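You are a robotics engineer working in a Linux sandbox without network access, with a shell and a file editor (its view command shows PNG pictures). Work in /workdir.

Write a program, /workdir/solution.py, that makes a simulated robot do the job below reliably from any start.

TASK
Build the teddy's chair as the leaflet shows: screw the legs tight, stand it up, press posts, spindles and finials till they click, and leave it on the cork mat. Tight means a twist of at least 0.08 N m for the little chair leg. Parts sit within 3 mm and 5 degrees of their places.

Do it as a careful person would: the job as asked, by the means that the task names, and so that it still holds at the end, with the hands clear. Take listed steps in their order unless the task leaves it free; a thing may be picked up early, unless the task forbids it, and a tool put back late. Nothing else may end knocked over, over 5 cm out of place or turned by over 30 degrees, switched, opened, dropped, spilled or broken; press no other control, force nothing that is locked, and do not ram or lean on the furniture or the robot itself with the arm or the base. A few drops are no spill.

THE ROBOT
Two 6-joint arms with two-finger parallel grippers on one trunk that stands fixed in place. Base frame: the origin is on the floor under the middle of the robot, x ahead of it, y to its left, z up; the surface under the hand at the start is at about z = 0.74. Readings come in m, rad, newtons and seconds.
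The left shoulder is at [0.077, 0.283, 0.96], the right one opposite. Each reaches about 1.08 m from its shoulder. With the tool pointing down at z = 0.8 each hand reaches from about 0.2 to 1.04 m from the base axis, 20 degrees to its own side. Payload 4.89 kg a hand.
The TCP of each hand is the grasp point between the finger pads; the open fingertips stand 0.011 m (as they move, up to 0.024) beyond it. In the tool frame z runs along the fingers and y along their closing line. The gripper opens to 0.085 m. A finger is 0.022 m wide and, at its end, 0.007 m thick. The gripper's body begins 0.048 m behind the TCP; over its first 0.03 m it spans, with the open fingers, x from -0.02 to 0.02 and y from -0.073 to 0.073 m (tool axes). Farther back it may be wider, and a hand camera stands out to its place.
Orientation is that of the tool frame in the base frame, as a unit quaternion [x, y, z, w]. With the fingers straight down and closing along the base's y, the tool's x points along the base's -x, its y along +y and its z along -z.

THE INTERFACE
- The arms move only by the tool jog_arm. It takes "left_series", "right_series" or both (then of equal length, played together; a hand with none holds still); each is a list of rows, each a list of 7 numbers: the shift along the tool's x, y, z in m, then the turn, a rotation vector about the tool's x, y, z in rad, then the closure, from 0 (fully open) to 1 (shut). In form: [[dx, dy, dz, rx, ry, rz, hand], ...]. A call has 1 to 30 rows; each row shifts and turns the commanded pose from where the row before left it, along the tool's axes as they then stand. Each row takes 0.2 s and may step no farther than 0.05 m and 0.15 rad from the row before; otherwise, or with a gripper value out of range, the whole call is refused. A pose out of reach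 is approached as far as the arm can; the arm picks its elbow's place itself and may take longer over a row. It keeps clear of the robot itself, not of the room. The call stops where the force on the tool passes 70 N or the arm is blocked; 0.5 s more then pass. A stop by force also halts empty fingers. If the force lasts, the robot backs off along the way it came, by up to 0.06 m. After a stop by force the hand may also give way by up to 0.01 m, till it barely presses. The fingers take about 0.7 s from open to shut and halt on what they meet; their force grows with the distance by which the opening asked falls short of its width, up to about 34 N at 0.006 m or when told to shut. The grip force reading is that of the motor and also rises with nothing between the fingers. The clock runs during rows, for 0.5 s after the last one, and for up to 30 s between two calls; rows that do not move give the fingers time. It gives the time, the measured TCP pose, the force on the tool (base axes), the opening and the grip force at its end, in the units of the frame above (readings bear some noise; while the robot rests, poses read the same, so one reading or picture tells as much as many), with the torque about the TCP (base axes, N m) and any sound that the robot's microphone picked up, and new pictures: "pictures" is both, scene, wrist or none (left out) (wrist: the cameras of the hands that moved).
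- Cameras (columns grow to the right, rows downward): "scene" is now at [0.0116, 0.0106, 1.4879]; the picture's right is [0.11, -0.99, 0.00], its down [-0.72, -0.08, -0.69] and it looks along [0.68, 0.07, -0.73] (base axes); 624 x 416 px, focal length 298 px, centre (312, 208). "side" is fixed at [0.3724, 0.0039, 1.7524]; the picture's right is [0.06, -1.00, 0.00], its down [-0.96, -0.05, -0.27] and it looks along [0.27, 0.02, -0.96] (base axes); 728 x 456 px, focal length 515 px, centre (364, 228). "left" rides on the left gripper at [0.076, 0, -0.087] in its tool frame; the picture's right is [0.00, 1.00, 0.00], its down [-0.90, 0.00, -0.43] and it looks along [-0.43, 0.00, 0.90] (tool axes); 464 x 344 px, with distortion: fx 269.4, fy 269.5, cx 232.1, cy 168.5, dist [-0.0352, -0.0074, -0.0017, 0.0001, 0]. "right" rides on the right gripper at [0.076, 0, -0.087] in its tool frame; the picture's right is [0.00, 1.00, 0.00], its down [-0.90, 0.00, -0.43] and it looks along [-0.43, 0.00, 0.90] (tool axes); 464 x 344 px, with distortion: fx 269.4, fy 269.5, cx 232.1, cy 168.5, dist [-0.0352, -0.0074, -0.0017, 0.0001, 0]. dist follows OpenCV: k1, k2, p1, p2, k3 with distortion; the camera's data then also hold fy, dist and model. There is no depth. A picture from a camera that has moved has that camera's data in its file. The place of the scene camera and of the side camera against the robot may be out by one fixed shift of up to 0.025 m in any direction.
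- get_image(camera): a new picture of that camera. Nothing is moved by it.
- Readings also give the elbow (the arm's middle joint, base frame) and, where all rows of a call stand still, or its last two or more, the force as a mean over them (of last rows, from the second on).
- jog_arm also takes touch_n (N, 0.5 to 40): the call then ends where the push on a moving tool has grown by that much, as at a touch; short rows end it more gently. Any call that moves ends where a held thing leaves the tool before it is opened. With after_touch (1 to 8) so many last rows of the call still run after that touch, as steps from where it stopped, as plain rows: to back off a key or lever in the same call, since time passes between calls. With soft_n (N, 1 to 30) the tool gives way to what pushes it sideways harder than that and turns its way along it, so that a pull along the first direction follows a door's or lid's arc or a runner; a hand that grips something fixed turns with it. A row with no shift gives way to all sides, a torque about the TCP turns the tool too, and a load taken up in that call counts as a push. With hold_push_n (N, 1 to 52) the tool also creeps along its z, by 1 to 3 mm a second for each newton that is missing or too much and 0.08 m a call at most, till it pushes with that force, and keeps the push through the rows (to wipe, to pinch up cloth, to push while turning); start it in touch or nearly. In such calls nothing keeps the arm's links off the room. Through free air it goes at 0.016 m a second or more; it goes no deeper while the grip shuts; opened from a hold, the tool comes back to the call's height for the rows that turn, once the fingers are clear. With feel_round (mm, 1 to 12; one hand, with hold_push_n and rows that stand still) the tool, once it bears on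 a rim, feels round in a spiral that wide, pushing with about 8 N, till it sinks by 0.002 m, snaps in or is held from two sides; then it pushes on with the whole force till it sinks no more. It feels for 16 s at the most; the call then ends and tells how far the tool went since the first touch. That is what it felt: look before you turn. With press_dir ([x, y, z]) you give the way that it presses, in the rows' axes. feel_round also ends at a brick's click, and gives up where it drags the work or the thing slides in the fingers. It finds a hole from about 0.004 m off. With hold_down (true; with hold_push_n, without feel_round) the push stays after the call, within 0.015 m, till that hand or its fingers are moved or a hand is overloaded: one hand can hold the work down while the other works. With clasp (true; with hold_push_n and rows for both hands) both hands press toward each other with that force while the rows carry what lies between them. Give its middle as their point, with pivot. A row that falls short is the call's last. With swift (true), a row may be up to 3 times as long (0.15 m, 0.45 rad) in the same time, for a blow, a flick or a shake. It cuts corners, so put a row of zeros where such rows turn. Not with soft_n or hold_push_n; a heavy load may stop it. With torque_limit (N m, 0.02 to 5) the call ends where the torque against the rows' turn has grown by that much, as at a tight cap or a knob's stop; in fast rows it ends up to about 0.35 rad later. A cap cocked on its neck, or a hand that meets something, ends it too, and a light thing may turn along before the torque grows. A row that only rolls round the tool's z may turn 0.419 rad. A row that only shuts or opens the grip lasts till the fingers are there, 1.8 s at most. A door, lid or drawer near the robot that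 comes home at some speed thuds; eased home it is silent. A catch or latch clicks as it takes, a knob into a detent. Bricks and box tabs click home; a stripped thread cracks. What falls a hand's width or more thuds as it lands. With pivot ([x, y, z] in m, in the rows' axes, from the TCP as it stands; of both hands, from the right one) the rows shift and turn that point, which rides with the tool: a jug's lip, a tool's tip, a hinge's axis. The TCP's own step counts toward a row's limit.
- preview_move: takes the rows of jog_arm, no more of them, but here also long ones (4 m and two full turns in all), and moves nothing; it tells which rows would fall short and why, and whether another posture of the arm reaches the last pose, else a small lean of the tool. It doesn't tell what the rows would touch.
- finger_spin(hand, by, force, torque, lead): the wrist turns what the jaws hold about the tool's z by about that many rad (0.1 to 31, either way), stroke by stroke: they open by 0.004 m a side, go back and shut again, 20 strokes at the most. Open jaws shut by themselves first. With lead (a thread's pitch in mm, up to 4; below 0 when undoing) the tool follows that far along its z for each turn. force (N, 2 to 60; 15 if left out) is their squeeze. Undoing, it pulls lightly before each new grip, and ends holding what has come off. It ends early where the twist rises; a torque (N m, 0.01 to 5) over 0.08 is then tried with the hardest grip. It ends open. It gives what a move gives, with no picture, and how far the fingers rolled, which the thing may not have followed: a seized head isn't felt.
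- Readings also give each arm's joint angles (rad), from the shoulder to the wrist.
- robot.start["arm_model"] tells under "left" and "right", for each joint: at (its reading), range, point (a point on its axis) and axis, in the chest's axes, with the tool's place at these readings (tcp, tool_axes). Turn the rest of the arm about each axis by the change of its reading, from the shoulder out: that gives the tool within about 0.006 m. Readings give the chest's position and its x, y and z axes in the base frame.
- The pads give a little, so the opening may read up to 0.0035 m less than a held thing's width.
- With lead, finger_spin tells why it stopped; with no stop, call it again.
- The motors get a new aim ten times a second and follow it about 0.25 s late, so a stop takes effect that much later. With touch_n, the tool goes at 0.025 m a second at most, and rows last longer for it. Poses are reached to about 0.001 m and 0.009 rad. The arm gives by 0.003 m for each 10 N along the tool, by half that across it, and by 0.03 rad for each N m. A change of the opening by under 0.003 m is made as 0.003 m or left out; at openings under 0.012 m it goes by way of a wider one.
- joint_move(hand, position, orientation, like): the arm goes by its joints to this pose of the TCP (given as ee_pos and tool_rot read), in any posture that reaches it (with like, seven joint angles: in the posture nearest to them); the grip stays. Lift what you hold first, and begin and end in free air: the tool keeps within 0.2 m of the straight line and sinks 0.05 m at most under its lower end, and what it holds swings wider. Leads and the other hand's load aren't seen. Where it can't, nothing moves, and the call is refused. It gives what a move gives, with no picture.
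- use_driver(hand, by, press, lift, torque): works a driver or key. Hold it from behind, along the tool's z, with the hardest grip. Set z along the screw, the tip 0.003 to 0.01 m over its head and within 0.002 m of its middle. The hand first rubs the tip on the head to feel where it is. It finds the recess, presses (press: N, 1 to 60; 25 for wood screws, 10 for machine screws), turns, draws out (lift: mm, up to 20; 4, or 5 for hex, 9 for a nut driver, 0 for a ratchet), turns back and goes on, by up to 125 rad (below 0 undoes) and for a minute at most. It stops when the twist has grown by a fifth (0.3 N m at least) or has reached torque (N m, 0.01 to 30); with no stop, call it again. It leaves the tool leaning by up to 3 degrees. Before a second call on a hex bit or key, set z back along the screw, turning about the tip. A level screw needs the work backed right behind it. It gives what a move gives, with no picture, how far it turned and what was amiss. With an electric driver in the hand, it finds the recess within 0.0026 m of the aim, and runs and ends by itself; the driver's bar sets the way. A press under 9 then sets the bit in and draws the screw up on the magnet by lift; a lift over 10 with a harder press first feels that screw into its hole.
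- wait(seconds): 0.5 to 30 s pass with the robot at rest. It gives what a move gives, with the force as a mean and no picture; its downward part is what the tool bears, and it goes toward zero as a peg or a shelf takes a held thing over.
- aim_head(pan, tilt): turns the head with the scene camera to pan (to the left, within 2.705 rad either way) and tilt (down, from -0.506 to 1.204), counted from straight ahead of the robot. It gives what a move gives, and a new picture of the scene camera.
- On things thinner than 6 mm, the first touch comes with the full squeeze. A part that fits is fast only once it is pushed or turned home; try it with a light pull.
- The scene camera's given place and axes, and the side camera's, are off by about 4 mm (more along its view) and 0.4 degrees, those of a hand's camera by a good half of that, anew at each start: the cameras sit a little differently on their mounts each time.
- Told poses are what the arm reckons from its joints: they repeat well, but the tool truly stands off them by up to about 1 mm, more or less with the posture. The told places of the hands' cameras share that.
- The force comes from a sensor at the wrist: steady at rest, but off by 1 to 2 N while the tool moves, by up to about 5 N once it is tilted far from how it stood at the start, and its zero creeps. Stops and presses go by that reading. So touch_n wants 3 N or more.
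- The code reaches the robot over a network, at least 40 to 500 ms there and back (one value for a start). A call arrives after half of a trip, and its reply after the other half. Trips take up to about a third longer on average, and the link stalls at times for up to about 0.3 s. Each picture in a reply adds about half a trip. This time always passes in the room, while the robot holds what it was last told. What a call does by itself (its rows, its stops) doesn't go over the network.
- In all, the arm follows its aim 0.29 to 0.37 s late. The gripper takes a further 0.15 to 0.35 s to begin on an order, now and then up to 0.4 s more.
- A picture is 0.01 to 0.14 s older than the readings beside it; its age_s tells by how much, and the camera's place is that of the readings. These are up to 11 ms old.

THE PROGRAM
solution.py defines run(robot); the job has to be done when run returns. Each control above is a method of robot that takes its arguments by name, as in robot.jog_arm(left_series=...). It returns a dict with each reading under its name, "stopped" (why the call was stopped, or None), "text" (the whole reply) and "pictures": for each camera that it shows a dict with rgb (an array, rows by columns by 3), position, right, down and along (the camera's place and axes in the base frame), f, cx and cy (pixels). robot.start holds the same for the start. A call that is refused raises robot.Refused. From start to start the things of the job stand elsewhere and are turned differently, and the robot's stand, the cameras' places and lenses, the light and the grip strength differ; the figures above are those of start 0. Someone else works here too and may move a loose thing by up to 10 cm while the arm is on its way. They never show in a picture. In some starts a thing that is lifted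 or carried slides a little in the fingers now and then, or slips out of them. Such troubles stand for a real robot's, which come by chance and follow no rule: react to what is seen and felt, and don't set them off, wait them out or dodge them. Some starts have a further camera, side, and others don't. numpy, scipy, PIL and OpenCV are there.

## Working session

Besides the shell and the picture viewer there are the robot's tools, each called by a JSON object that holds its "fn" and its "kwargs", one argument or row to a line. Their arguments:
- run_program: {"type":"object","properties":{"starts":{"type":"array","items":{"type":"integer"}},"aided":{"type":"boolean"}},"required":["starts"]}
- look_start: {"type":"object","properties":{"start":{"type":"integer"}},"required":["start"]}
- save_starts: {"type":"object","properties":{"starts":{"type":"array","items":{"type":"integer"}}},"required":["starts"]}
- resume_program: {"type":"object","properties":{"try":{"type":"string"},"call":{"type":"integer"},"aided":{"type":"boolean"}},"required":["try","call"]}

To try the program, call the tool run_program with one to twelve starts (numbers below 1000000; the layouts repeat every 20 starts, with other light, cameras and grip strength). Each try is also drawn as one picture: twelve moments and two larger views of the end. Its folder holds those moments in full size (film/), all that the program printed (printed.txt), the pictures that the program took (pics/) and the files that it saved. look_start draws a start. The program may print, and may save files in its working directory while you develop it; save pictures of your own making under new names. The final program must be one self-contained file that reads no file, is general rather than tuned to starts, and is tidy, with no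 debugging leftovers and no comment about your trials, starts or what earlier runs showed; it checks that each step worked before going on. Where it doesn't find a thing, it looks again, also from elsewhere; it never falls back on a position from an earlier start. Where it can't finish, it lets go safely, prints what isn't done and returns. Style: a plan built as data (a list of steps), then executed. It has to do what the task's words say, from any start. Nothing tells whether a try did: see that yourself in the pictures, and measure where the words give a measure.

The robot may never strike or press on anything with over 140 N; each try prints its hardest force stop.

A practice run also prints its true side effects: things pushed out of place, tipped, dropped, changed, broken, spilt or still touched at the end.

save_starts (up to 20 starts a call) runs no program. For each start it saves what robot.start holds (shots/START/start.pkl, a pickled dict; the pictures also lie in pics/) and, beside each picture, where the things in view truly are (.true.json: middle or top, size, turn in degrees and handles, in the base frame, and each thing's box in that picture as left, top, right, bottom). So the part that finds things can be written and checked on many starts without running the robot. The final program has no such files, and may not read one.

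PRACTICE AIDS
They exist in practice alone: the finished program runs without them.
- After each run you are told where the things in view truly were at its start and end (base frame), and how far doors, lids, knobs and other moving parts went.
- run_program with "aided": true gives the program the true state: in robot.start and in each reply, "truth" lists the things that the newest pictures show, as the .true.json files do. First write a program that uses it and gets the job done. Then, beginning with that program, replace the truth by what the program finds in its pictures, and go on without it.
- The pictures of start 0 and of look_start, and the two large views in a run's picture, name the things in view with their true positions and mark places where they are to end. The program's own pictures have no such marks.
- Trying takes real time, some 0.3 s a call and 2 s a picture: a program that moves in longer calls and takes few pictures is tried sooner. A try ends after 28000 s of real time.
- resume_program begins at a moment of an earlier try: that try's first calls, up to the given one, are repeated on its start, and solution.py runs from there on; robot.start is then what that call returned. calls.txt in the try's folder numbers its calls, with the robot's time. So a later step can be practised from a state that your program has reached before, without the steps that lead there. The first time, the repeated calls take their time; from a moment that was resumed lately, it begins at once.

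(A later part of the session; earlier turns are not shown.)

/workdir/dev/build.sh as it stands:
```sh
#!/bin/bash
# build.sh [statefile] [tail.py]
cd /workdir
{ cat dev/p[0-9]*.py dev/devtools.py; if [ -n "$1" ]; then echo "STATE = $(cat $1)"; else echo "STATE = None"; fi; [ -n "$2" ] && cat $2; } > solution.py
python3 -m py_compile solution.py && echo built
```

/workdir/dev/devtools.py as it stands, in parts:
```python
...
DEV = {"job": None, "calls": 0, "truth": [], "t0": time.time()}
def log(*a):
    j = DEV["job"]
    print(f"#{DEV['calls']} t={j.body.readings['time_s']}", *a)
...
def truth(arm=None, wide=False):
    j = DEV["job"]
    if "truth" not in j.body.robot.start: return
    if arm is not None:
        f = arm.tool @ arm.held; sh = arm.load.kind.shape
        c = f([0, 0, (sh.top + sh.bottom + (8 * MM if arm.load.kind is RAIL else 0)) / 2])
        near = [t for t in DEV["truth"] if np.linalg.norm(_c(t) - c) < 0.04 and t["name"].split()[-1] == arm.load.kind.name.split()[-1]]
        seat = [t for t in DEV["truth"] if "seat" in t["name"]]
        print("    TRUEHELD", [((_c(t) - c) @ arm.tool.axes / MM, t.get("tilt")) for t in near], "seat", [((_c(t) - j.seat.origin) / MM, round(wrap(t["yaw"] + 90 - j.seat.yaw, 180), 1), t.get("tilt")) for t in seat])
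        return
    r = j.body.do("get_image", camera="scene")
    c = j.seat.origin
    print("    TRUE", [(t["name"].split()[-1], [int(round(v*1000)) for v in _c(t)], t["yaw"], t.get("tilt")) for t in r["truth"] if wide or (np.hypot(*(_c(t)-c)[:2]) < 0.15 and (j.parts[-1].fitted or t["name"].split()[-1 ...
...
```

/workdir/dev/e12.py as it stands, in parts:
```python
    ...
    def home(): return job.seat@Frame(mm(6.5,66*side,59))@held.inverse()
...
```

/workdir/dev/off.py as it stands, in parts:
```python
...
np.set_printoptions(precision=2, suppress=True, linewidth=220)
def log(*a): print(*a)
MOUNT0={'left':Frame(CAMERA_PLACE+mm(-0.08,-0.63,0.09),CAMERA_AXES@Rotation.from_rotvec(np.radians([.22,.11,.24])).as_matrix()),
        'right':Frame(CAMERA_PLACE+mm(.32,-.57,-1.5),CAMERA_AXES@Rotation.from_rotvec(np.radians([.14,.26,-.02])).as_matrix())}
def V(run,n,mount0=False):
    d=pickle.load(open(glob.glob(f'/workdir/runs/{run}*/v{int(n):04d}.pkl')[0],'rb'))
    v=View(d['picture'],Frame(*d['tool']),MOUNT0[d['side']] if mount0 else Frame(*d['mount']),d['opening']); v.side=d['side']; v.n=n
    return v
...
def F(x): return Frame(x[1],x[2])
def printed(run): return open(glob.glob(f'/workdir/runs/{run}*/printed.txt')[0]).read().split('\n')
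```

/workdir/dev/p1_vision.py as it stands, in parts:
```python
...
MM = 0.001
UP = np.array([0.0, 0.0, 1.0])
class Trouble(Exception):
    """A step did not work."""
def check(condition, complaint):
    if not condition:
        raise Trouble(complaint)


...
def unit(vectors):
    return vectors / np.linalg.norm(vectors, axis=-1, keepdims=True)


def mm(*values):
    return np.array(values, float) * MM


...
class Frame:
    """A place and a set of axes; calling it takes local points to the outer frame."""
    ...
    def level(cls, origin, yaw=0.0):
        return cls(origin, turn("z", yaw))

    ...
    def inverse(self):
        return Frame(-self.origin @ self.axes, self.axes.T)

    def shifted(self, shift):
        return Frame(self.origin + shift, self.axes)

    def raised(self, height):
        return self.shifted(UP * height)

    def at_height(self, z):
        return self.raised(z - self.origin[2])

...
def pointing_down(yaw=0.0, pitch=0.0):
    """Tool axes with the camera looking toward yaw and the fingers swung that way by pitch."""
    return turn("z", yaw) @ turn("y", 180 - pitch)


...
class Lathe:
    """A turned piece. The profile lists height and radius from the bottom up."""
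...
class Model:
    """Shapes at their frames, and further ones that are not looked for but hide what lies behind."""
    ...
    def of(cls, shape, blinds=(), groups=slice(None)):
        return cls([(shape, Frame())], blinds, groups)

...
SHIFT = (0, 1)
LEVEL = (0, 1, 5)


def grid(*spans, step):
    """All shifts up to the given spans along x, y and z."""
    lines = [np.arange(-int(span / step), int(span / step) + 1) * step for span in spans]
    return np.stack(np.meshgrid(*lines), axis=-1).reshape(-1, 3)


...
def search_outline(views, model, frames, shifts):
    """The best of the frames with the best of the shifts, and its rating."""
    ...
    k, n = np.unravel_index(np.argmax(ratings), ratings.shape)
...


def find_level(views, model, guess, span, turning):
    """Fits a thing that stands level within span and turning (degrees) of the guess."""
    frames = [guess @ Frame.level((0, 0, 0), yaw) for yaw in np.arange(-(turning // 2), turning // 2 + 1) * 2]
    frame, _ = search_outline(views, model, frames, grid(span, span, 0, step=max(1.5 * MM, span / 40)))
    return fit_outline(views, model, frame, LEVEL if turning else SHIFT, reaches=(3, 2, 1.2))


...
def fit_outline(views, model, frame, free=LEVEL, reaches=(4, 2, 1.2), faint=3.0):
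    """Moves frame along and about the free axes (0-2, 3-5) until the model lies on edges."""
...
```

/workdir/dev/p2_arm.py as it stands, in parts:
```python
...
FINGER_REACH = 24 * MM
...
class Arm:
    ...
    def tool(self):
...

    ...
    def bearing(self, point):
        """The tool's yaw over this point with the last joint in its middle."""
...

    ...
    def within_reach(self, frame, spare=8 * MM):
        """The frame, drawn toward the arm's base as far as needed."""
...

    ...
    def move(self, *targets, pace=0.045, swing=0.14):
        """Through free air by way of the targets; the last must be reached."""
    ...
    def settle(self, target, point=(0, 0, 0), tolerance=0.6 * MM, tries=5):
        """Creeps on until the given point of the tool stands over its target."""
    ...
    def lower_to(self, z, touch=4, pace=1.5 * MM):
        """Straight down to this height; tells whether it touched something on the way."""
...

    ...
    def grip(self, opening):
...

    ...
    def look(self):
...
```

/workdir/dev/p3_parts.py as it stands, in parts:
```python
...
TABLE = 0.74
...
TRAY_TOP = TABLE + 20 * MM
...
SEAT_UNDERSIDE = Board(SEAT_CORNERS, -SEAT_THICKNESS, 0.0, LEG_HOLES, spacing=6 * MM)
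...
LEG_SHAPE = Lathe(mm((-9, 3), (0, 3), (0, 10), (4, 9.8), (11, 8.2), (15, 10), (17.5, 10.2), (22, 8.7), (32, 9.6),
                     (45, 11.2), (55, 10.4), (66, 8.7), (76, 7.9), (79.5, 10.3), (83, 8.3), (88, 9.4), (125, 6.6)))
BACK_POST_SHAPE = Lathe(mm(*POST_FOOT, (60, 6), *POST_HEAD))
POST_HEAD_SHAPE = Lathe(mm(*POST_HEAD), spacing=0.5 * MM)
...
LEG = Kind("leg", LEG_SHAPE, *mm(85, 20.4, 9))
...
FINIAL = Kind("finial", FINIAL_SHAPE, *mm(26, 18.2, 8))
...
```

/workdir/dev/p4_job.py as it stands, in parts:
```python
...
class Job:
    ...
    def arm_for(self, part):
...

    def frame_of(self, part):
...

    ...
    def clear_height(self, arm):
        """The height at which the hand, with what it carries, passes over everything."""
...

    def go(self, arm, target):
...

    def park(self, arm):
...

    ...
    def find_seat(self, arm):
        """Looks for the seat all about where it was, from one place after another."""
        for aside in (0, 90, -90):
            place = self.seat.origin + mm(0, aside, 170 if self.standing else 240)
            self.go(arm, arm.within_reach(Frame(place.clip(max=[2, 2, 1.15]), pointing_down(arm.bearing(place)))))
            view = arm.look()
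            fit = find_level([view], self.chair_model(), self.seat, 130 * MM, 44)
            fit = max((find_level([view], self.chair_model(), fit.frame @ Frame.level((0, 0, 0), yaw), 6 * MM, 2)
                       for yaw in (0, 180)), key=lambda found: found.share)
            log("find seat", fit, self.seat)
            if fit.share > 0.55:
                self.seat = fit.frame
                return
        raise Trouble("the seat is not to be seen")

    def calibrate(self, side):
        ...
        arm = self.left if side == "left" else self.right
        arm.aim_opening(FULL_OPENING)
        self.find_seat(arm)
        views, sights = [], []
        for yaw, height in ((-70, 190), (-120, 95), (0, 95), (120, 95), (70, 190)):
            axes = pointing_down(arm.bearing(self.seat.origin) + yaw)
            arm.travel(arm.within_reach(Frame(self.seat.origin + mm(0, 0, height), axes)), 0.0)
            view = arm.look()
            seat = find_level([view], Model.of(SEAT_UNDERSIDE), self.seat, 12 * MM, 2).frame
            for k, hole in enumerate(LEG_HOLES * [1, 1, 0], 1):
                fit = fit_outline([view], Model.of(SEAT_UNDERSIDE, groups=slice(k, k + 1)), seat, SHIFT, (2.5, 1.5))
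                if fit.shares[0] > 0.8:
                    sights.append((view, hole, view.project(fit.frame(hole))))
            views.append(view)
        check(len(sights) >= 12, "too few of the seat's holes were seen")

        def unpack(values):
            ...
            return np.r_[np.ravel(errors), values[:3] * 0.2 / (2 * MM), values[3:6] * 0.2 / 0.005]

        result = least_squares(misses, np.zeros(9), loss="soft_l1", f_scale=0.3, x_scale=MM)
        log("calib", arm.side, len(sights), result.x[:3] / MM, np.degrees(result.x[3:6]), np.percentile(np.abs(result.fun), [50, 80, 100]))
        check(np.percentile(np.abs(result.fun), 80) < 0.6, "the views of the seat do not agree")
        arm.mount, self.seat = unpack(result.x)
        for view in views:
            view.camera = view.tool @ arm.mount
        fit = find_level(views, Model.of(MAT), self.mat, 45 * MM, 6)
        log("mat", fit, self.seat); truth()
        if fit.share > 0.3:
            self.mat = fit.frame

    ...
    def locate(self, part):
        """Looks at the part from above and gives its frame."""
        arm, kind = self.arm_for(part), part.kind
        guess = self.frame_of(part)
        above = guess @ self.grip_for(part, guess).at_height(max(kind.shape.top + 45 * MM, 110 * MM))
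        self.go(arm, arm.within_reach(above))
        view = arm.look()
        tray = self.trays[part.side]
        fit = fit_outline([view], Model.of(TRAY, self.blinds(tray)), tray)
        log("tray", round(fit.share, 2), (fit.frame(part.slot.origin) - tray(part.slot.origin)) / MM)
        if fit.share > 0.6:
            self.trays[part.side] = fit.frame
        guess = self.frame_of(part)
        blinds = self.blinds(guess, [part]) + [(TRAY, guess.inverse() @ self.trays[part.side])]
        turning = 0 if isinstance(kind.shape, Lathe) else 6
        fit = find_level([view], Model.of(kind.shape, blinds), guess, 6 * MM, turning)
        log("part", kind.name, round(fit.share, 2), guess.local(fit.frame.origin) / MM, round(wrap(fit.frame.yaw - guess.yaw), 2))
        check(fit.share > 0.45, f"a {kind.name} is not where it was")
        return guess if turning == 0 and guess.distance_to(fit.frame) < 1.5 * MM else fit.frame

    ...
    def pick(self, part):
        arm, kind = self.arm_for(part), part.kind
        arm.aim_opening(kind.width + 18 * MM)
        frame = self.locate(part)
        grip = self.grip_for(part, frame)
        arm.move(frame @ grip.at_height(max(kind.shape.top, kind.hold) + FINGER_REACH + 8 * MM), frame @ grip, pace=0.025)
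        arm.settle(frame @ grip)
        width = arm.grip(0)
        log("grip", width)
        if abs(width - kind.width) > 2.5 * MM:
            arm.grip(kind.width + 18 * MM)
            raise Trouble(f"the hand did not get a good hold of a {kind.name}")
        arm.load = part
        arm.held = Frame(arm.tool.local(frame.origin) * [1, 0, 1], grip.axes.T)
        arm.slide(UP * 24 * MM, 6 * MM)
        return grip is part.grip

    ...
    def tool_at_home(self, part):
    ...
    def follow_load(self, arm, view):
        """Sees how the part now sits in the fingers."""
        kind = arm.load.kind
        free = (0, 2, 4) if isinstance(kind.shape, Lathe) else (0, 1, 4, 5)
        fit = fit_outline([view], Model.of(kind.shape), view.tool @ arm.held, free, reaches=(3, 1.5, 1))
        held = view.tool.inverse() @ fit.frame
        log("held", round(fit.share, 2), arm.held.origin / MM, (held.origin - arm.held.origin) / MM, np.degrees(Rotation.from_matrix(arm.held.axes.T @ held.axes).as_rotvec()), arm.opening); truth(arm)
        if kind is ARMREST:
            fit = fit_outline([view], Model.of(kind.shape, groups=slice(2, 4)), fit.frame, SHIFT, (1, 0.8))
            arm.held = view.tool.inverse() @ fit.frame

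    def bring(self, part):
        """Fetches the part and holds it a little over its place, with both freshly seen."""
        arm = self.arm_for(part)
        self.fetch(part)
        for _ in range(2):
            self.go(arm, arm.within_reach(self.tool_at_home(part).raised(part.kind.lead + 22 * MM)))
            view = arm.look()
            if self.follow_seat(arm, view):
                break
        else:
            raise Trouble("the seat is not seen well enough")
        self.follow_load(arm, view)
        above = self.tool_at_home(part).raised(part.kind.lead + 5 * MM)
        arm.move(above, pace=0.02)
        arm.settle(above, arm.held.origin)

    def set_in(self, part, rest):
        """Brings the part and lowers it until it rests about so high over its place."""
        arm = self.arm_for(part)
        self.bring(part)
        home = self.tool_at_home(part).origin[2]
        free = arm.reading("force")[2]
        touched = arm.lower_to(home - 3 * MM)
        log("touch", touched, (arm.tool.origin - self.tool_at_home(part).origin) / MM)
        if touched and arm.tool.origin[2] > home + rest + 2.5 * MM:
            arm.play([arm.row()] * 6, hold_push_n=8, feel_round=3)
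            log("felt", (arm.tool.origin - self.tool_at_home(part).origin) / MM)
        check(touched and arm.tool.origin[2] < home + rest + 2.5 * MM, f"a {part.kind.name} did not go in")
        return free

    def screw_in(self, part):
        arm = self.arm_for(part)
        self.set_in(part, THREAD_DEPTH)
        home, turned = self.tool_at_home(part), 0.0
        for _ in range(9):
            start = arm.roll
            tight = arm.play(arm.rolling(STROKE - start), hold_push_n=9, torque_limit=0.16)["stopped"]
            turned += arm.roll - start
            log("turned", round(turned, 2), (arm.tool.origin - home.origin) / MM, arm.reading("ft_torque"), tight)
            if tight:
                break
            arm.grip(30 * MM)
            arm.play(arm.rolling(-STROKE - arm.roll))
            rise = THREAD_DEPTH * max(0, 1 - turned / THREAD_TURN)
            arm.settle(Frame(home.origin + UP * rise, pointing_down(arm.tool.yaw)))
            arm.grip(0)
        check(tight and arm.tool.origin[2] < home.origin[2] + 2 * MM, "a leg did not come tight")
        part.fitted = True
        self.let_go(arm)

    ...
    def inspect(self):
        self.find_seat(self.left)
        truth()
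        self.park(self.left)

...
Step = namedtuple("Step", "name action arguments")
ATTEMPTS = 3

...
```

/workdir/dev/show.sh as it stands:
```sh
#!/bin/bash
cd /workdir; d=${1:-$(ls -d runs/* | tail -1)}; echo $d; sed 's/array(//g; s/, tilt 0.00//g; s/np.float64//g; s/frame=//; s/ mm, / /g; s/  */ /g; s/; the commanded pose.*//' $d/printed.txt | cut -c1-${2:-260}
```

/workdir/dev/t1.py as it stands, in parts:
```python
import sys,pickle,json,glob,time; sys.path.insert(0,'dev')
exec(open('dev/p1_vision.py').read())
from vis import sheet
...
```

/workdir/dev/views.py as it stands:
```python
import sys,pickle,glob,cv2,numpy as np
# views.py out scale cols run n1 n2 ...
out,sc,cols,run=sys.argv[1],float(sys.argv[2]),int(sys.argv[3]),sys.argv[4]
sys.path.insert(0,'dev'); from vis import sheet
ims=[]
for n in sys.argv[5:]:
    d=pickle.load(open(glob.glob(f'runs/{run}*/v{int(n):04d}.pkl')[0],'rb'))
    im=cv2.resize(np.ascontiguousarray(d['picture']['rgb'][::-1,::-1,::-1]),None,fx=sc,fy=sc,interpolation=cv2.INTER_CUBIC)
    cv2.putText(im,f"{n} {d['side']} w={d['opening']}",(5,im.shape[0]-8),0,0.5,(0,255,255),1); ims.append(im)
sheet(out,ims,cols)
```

View /workdir/tmp/a.png

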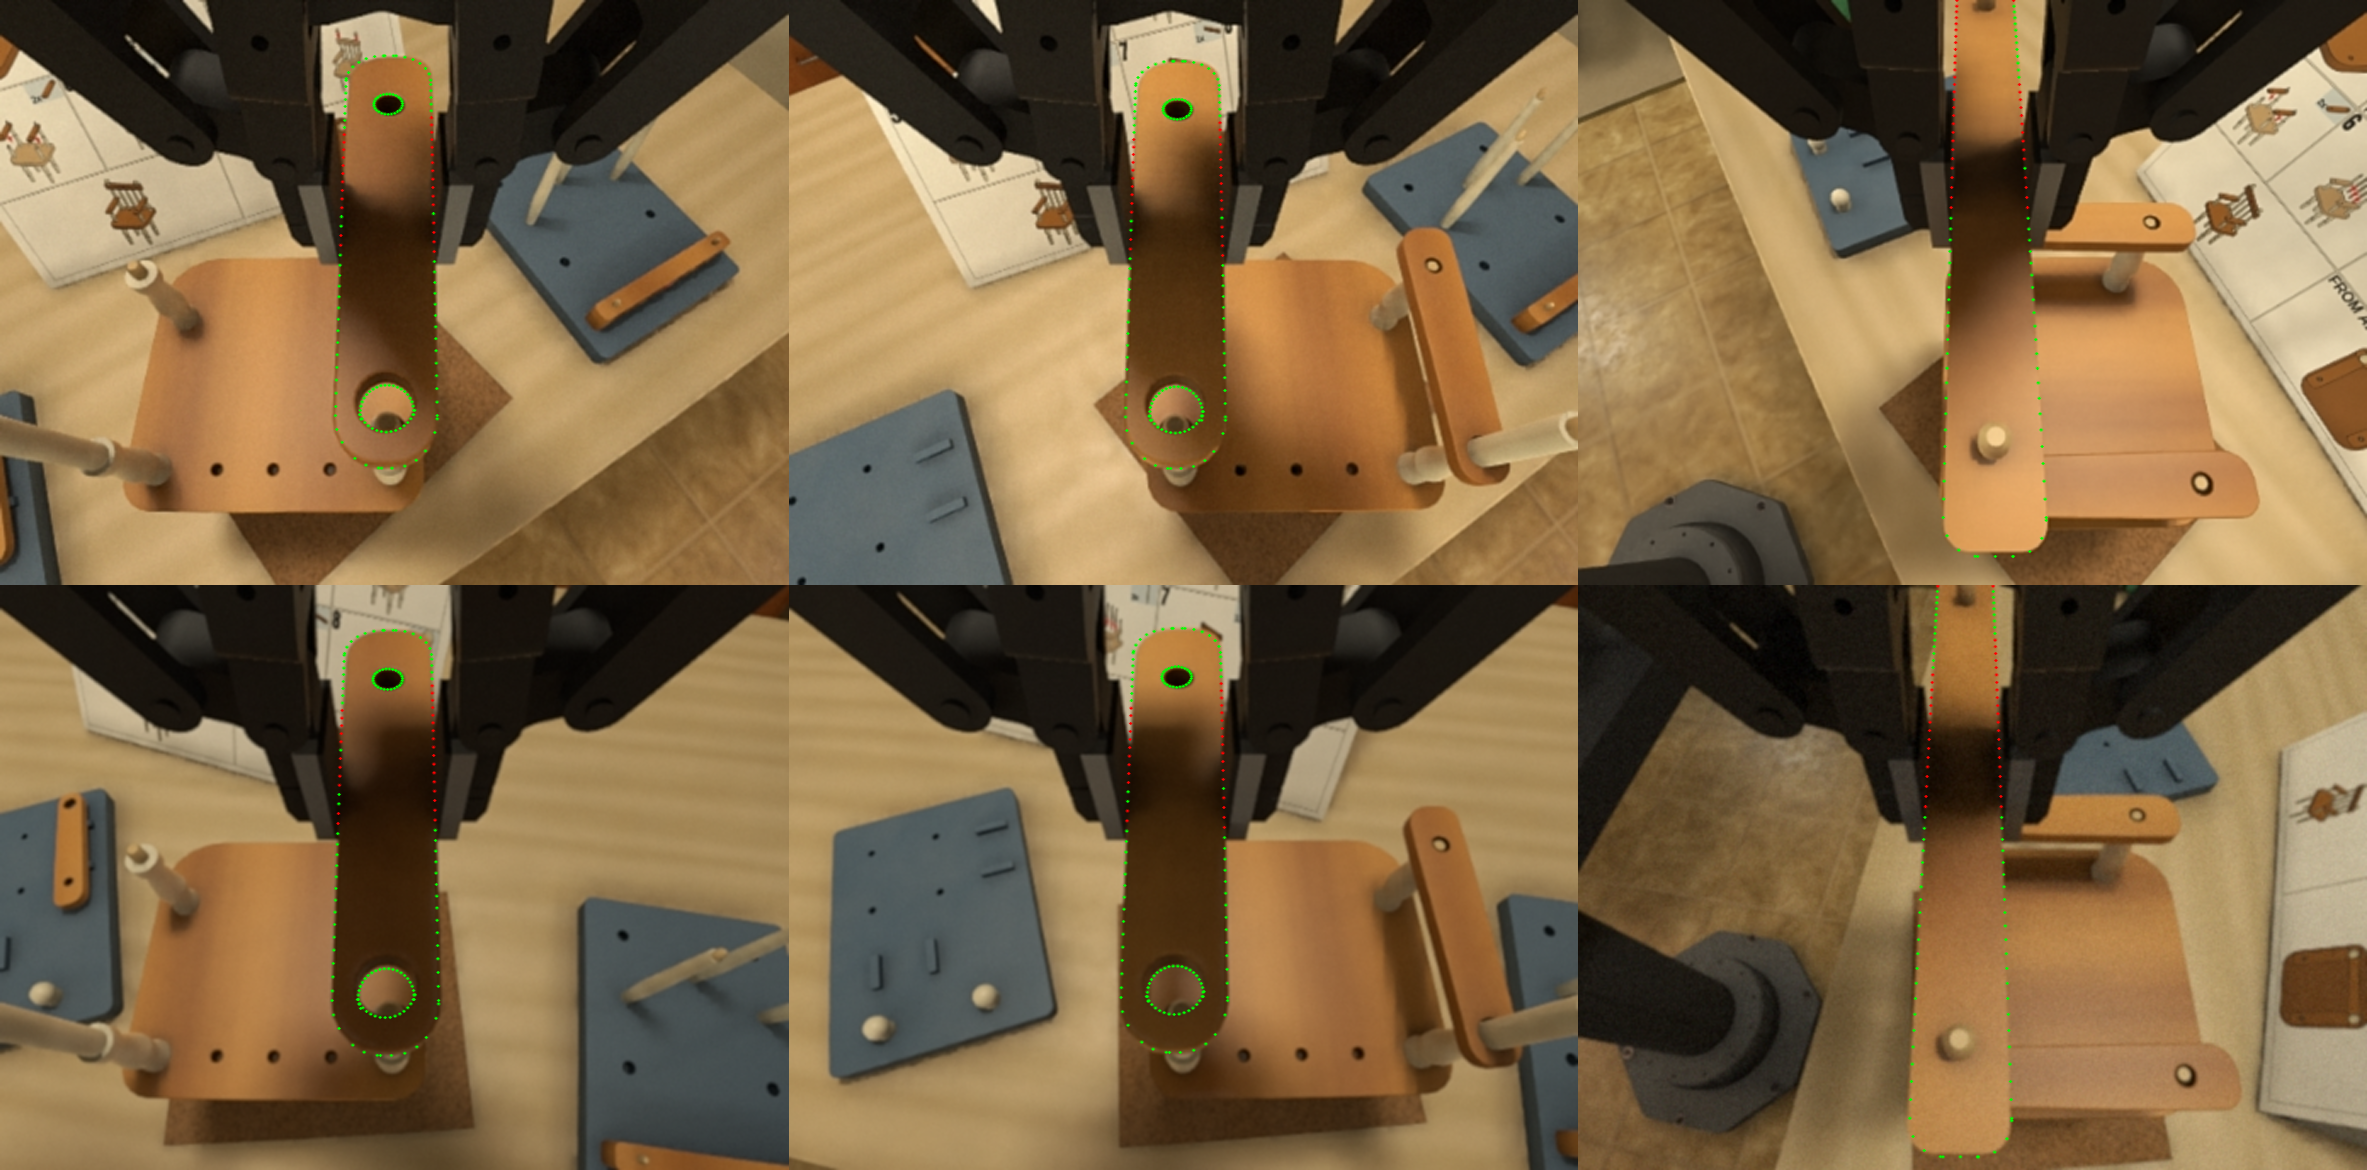

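```bash
cd /workdir && bash dev/show.sh runs/018_start4 220 | head -14; ls runs/018_start4/v00* | head -14 | tr '\n' ' '; python3 dev/views.py tmp/a.png 1.0 4 018_start4 5 7 9 11 13 15 17 19
```

```text
runs/018_start4
#0 t=0.0 STEP 0 find the mat and the trays
#3 t=6.2 survey [752. -56. 750.] yaw -21.00 {'left': [708. 256. 760.] yaw 6.00, 'right': [ 724. -400. 760.] yaw -0.00} [0.96 0.62 0.69]
#3 t=6.2 STEP 1 set up the right camera
#5 t=11.4 find seat Fit([753.2 -61.3 762. ] yaw 158.40, share=0.45454545454545453, shares=[0.44, 1. , 0.22, 0.33, 0.33])) [752. -56. 762.] yaw -21.00
#7 t=20.1 find seat Fit([755. -61.2 762. ] yaw -21.56, share=0.5157232704402516, shares=[0.55, 0.39, 0.28, 0.22, 1. ])) [752. -56. 762.] yaw -21.00
#9 t=29.0 find seat Fit([753.5 -57. 762. ] yaw -21.51, share=0.5872093023255814, shares=[0.64, 0.39, 0.39, 0.28, 1. ])) [752. -56. 762.] yaw -21.00
#19 t=55.6 calib right 13 [-3.74 0.47 7.3 ] [-0.32 -0.04 -0.04] [0.07 0.13 0.73]
#19 t=55.6 mat Fit([756.5 -58.5 744. ] yaw -21.70, share=0.7514231499051234, shares=[0.75])) [756.4 -58.3 762. ] yaw -21.62
 TRUE [('mat', [757, -58, 744], -112.0, None), ('seat', [757, -58, 753], 68.0, 180)]
#20 t=55.6 STEP 2 find the right tray
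#22 t=62.8 tray right Fit([ 719.6 -404.7 760. ] yaw 0.24, share=0.9741935483870968, shares=[0.97]))
#22 t=62.8 STEP 3 set up the left camera
#25 t=70.2 find seat Fit([757.1 -60.5 762. ] yaw -21.90, share=1.0, shares=[1., 1., 1., 1., 1.])) [756.4 -58.3 762. ] yaw -21.62
runs/018_start4/v0005.pkl runs/018_start4/v0007.pkl runs/018_start4/v0009.pkl runs/018_start4/v0011.pkl runs/018_start4/v0013.pkl runs/018_start4/v0015.pkl runs/018_start4/v0017.pkl runs/018_start4/v0019.pkl runs/018_start4/v0022.pkl runs/018_start4/v0025.pkl runs/018_start4/v0027.pkl runs/018_start4/v0029.pkl runs/018_start4/v0031.pkl runs/018_start4/v0033.pkl 
```

View /workdir/tmp/a.png

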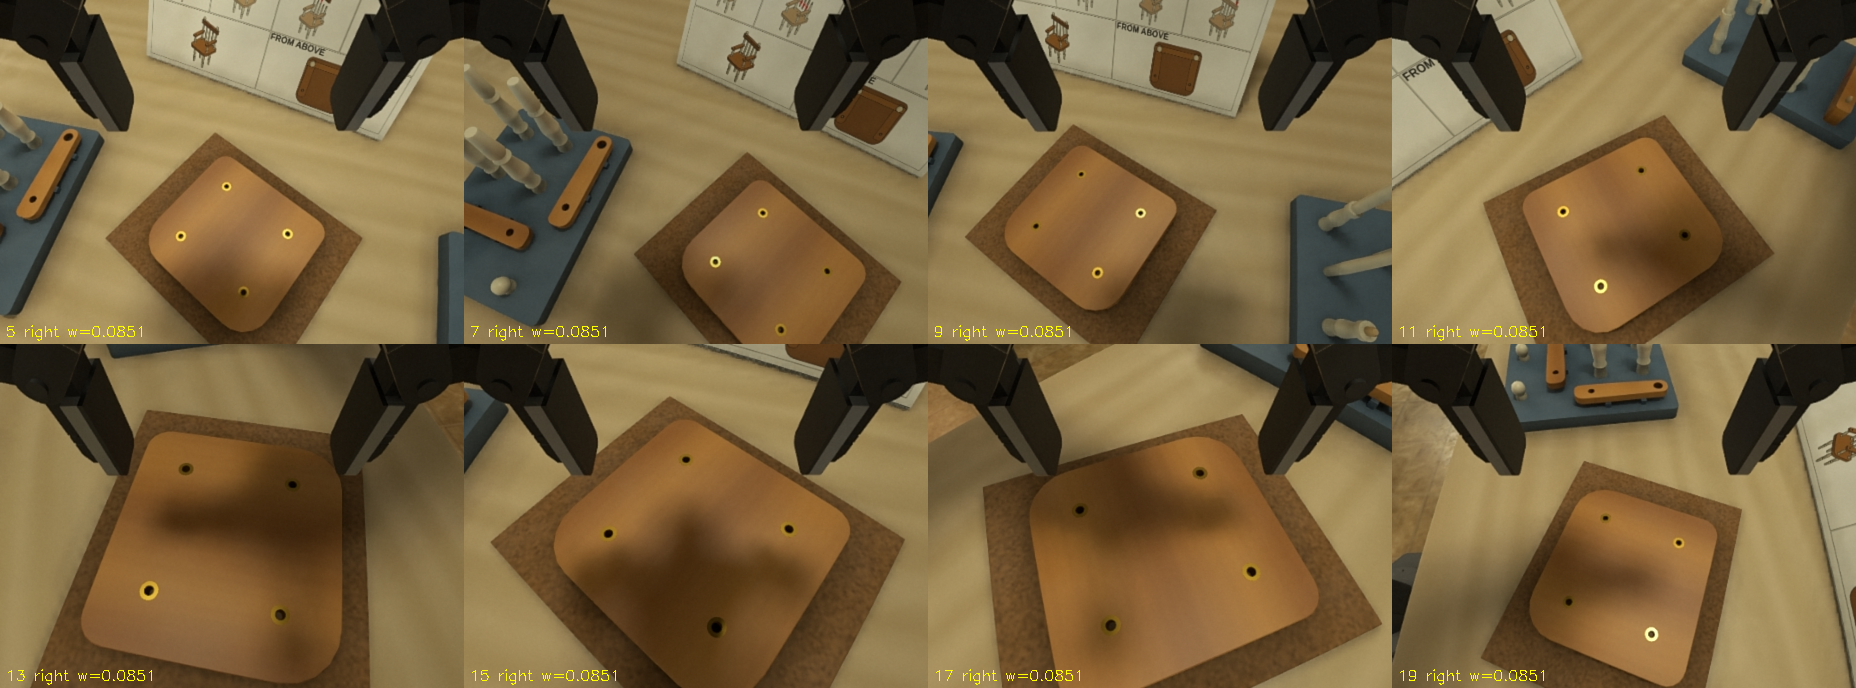

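```bash
cd /workdir && python3 - <<'EOF'
def sub(p,a,b,n=1):
    s=open(p).read(); assert s.count(a)>=1,(p,a); open(p,'w').write(s.replace(a,b)) if n==0 else open(p,'w').write(s.replace(a,b,n))
v='dev/p1_vision.py'; j='dev/p4_job.py'; k='dev/p3_parts.py'
sub(v,'''def find_level(views, model, guess, span, turning):''','''def find_level(views, model, guess, span, turning, free=LEVEL):''')
sub(v,'''    return fit_outline(views, model, frame, LEVEL if turning else SHIFT, reaches=(3, 2, 1.2))''','''    return fit_outline(views, model, frame, free if turning else SHIFT, reaches=(3, 2, 1.2))''')
sub(v,'''LEVEL = (0, 1, 5)
''','''LEVEL = (0, 1, 5)
FLOATING = (0, 1, 2, 5)
''')
sub(k,'''BACK_POST_SHAPE =''','''LEG_COLLAR_SHAPE = Lathe(np.c_[LEG_SHAPE.heights, LEG_SHAPE.radii][:8], 0.8 * MM)
BACK_POST_SHAPE =''')
sub(j,'''            place = self.seat.origin + mm(0, aside, 170 if self.standing else 240)
            self.go(arm, arm.within_reach(Frame(place.clip(max=[2, 2, 1.15]), pointing_down(arm.bearing(place)))))
''','''            place = self.seat.shifted(mm(0, aside, 0)).at_height(max(self.clear_height(arm), 1.0 + 0.06 * self.standing))
            self.go(arm, arm.within_reach(Frame(place.origin, pointing_down(arm.bearing(place.origin)))))
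''')
sub(j,'''fit.frame @ Frame.level((0, 0, 0), yaw), 6 * MM, 2)''','''fit.frame @ Frame.level((0, 0, 0), yaw), 6 * MM, 2, FLOATING)''')
sub(j,'''            if fit.share > 0.55:
                self.seat = fit.frame
                return
        raise Trouble("the seat is not to be seen")''','''            if fit.share > 0.55:
                self.seat = fit.frame.at_height(self.seat.origin[2])
                return
        raise Trouble("the seat is not to be seen")''')
sub(j,'''Model.of(SEAT_UNDERSIDE), self.seat, 12 * MM, 2).frame''','''Model.of(SEAT_UNDERSIDE), self.seat, 15 * MM, 2, FLOATING).frame''')
sub(j,'''self.mat, 45 * MM, 6)''','''self.mat, 60 * MM, 6)''')
sub(j,'''        check(fit.share > 0.45, f"a {kind.name} is not where it was")
''','''        if fit.share < 0.45:
            self.go(arm, arm.within_reach(above.at_height(1.0)))
            view = arm.look()
            shifts = grid(110 * MM, 110 * MM, 0, step=2 * MM)
            for other in self.parts:
                if other is not part and other.kind is kind:
                    shifts = shifts[np.linalg.norm(guess.origin + shifts - self.frame_of(other).origin, axis=1) > 15 * MM]
            model = Model.of(kind.shape)
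            frames = [guess.at_height(z) @ Frame.level((0, 0, 0), yaw) for z in (TRAY_TOP, TABLE, guess.origin[2]) for yaw in (range(-30, 31, 3) if turning else [0])]
            frame, rating = search_outline([view], model, frames, shifts)
            fit = find_level([view], model, frame, 4 * MM, turning)
            log("searched", fit, rating)
            if fit.share > 0.5:
                part.stray = fit.frame
            raise Trouble(f"a {kind.name} is not where it was")
''')
sub(j,'''        arm.move(frame @ grip.at_height(max(kind.shape.top, kind.hold) + FINGER_REACH + 8 * MM), frame @ grip, pace=0.025)
        arm.settle''','''        arm.move(frame @ grip.at_height(max(kind.shape.top, kind.hold) + FINGER_REACH + 8 * MM), pace=0.025)
        check(not arm.lower_to((frame @ grip).origin[2], touch=6, pace=4 * MM), f"something is in the way of a {kind.name}")
        arm.settle''')
sub(j,'''        free = (0, 2, 4) if isinstance(kind.shape, Lathe) else (0, 1, 4, 5)
        fit = fit_outline([view], Model.of(kind.shape), view.tool @ arm.held, free, reaches=(3, 1.5, 1))
''','''        free = (2, 3, 4) if isinstance(kind.shape, Lathe) else (0, 1, 4, 5)
        pivot = Frame(UP * (arm.held.origin[2] - 6 * MM) * isinstance(kind.shape, Lathe))
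        fit = fit_outline([view], Model([(kind.shape, pivot.inverse())]), view.tool @ arm.held @ pivot, free, reaches=(3, 1.5, 1))
        fit = fit._replace(frame=fit.frame @ pivot.inverse())
''')
sub(j,'''            arm.held = view.tool.inverse() @ fit.frame

    def bring''','''            arm.held = view.tool.inverse() @ fit.frame
        if kind is LEG:
            fit = fit_outline([view], Model.of(LEG_COLLAR_SHAPE), view.tool @ arm.held, SHIFT, (2.5, 1.5, 1))
            log("collar", fit.share, (fit.frame.origin - view.tool(arm.held.origin)) / MM)
            if fit.share > 0.5:
                arm.held = view.tool.inverse() @ fit.frame

    def bring''')
sub(j,'''        arm.move(above, pace=0.02)
        arm.settle(above, arm.held.origin)
''','''        arm.move(above.raised(10 * MM), pace=0.02)
        arm.settle(above.raised(10 * MM), arm.held.origin, MM)
        if not arm.lower_to(above.origin[2], pace=3 * MM):
            arm.settle(above, arm.held.origin, 0.35 * MM if part.kind is LEG else 0.6 * MM, tries=8)
''')
sub(j,'''        check(touched and arm.tool.origin[2] < home + rest + 2.5 * MM, f"a {part.kind.name} did not go in")
        return free
''','''        if touched and arm.tool.origin[2] > home + rest + 2.5 * MM and isinstance(part.kind.shape, Lathe):
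            self.gauge(part)
            raise Trouble(f"a {part.kind.name} did not go in")
        check(touched and arm.tool.origin[2] < home + rest + 2.5 * MM, f"a {part.kind.name} did not go in")
        return free

    def gauge(self, part):
        """Touches down beside the part's place, to feel how far it sticks out of the fingers."""
        arm = self.arm_for(part)
        place = self.seat @ part.home
        inward = self.seat.axes @ unit(part.home.origin * ([0, -1, 0] if part.kind is FINIAL else [-1, -1, 0]))
        arm.slide(UP * (part.kind.lead + 6 * MM), 6 * MM)
        arm.slide(inward * 16 * MM, 6 * MM)
        if arm.lower_to(self.tool_at_home(part).origin[2] - 5 * MM):
            slide = arm.tool(arm.held.origin)[2] + part.kind.shape.bottom - place.origin[2]
            log("gauge", slide / MM)
            if abs(slide) > 1.5 * MM:
                arm.held = arm.held.raised(slide)
''')
sub(j,'''        home, turned = self.tool_at_home(part), 0.0
''','''        home, turned = self.seat @ part.home @ part.grip, 0.0
''')
sub(j,'''            arm.grip(0)
        check(tight and''','''            arm.grip(0)
            arm.held = part.grip.inverse()
        check(tight and''')
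sub(j,'''        self.find_seat(self.left)
        truth()
        self.park(self.left)''','''        self.find_seat(self.left)
        self.park(self.left)
        truth()''')
sub(j,'ATTEMPTS = 3','ATTEMPTS = 5')
EOF
grep -n "def bring" -A22 dev/p4_job.py; bash dev/build.sh
```

```text
272:    def bring(self, part):
273-        """Fetches the part and holds it a little over its place, with both freshly seen."""
274-        arm = self.arm_for(part)
275-        self.fetch(part)
276-        for _ in range(2):
277-            self.go(arm, arm.within_reach(self.tool_at_home(part).raised(part.kind.lead + 22 * MM)))
278-            view = arm.look()
279-            if self.follow_seat(arm, view):
280-                break
281-        else:
282-            raise Trouble("the seat is not seen well enough")
283-        self.follow_load(arm, view)
284-        above = self.tool_at_home(part).raised(part.kind.lead + 5 * MM)
285-        arm.move(above.raised(10 * MM), pace=0.02)
286-        arm.settle(above.raised(10 * MM), arm.held.origin, MM)
287-        if not arm.lower_to(above.origin[2], pace=3 * MM):
288-            arm.settle(above, arm.held.origin, 0.35 * MM if part.kind is LEG else 0.6 * MM, tries=8)
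289-
290-    def set_in(self, part, rest):
291-        """Brings the part and lowers it until it rests about so high over its place."""
292-        arm = self.arm_for(part)
293-        self.bring(part)
294-        home = self.tool_at_home(part).origin[2]
built
```

```bash
cd /workdir && python3 - <<'EOF'
p='dev/devtools.py'; s=open(p).read()
s=s.replace('''def log(*a):
    j = DEV["job"]
    print(f"#{DEV['calls']} t={j.body.readings['time_s']}", *a)''','''_print = print
def note(*a): _print(*a, file=open("log.txt", "a"))
def print(*a, **k):
    _print(*a, **k)
    if not k: note(*a)
def log(*a):
    j = DEV["job"]
    note(f"#{DEV['calls']} t={j.body.readings['time_s']}", *a)''')
s=s.replace('print("    TRUE','note("    TRUE')
open(p,'w').write(s)
EOF
sed -i 's#\$d/printed.txt#$d/log.txt#' dev/show.sh; sed -i "s#def printed(run): return open(glob.glob(f'/workdir/runs/{run}\*/printed.txt')\[0\])#def printed(run): return open((glob.glob(f'/workdir/runs/{run}/log.txt')+glob.glob(f'/workdir/runs/{run}/printed.txt'))[0])#; s#runs/{run}\*/v#runs/{run}/v#g" dev/off.py; sed -i "s#runs/{run}\*/v#runs/{run}/v#" dev/views.py; tail -3 dev/off.py; bash dev/build.sh
```

```text
def D(run,n): return pickle.load(open(glob.glob(f'/workdir/runs/{run}/v{int(n):04d}.pkl')[0],'rb'))
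def F(x): return Frame(x[1],x[2])
def printed(run): return open((glob.glob(f'/workdir/runs/{run}/log.txt')+glob.glob(f'/workdir/runs/{run}/printed.txt'))[0]).read().split('\n')
built
```

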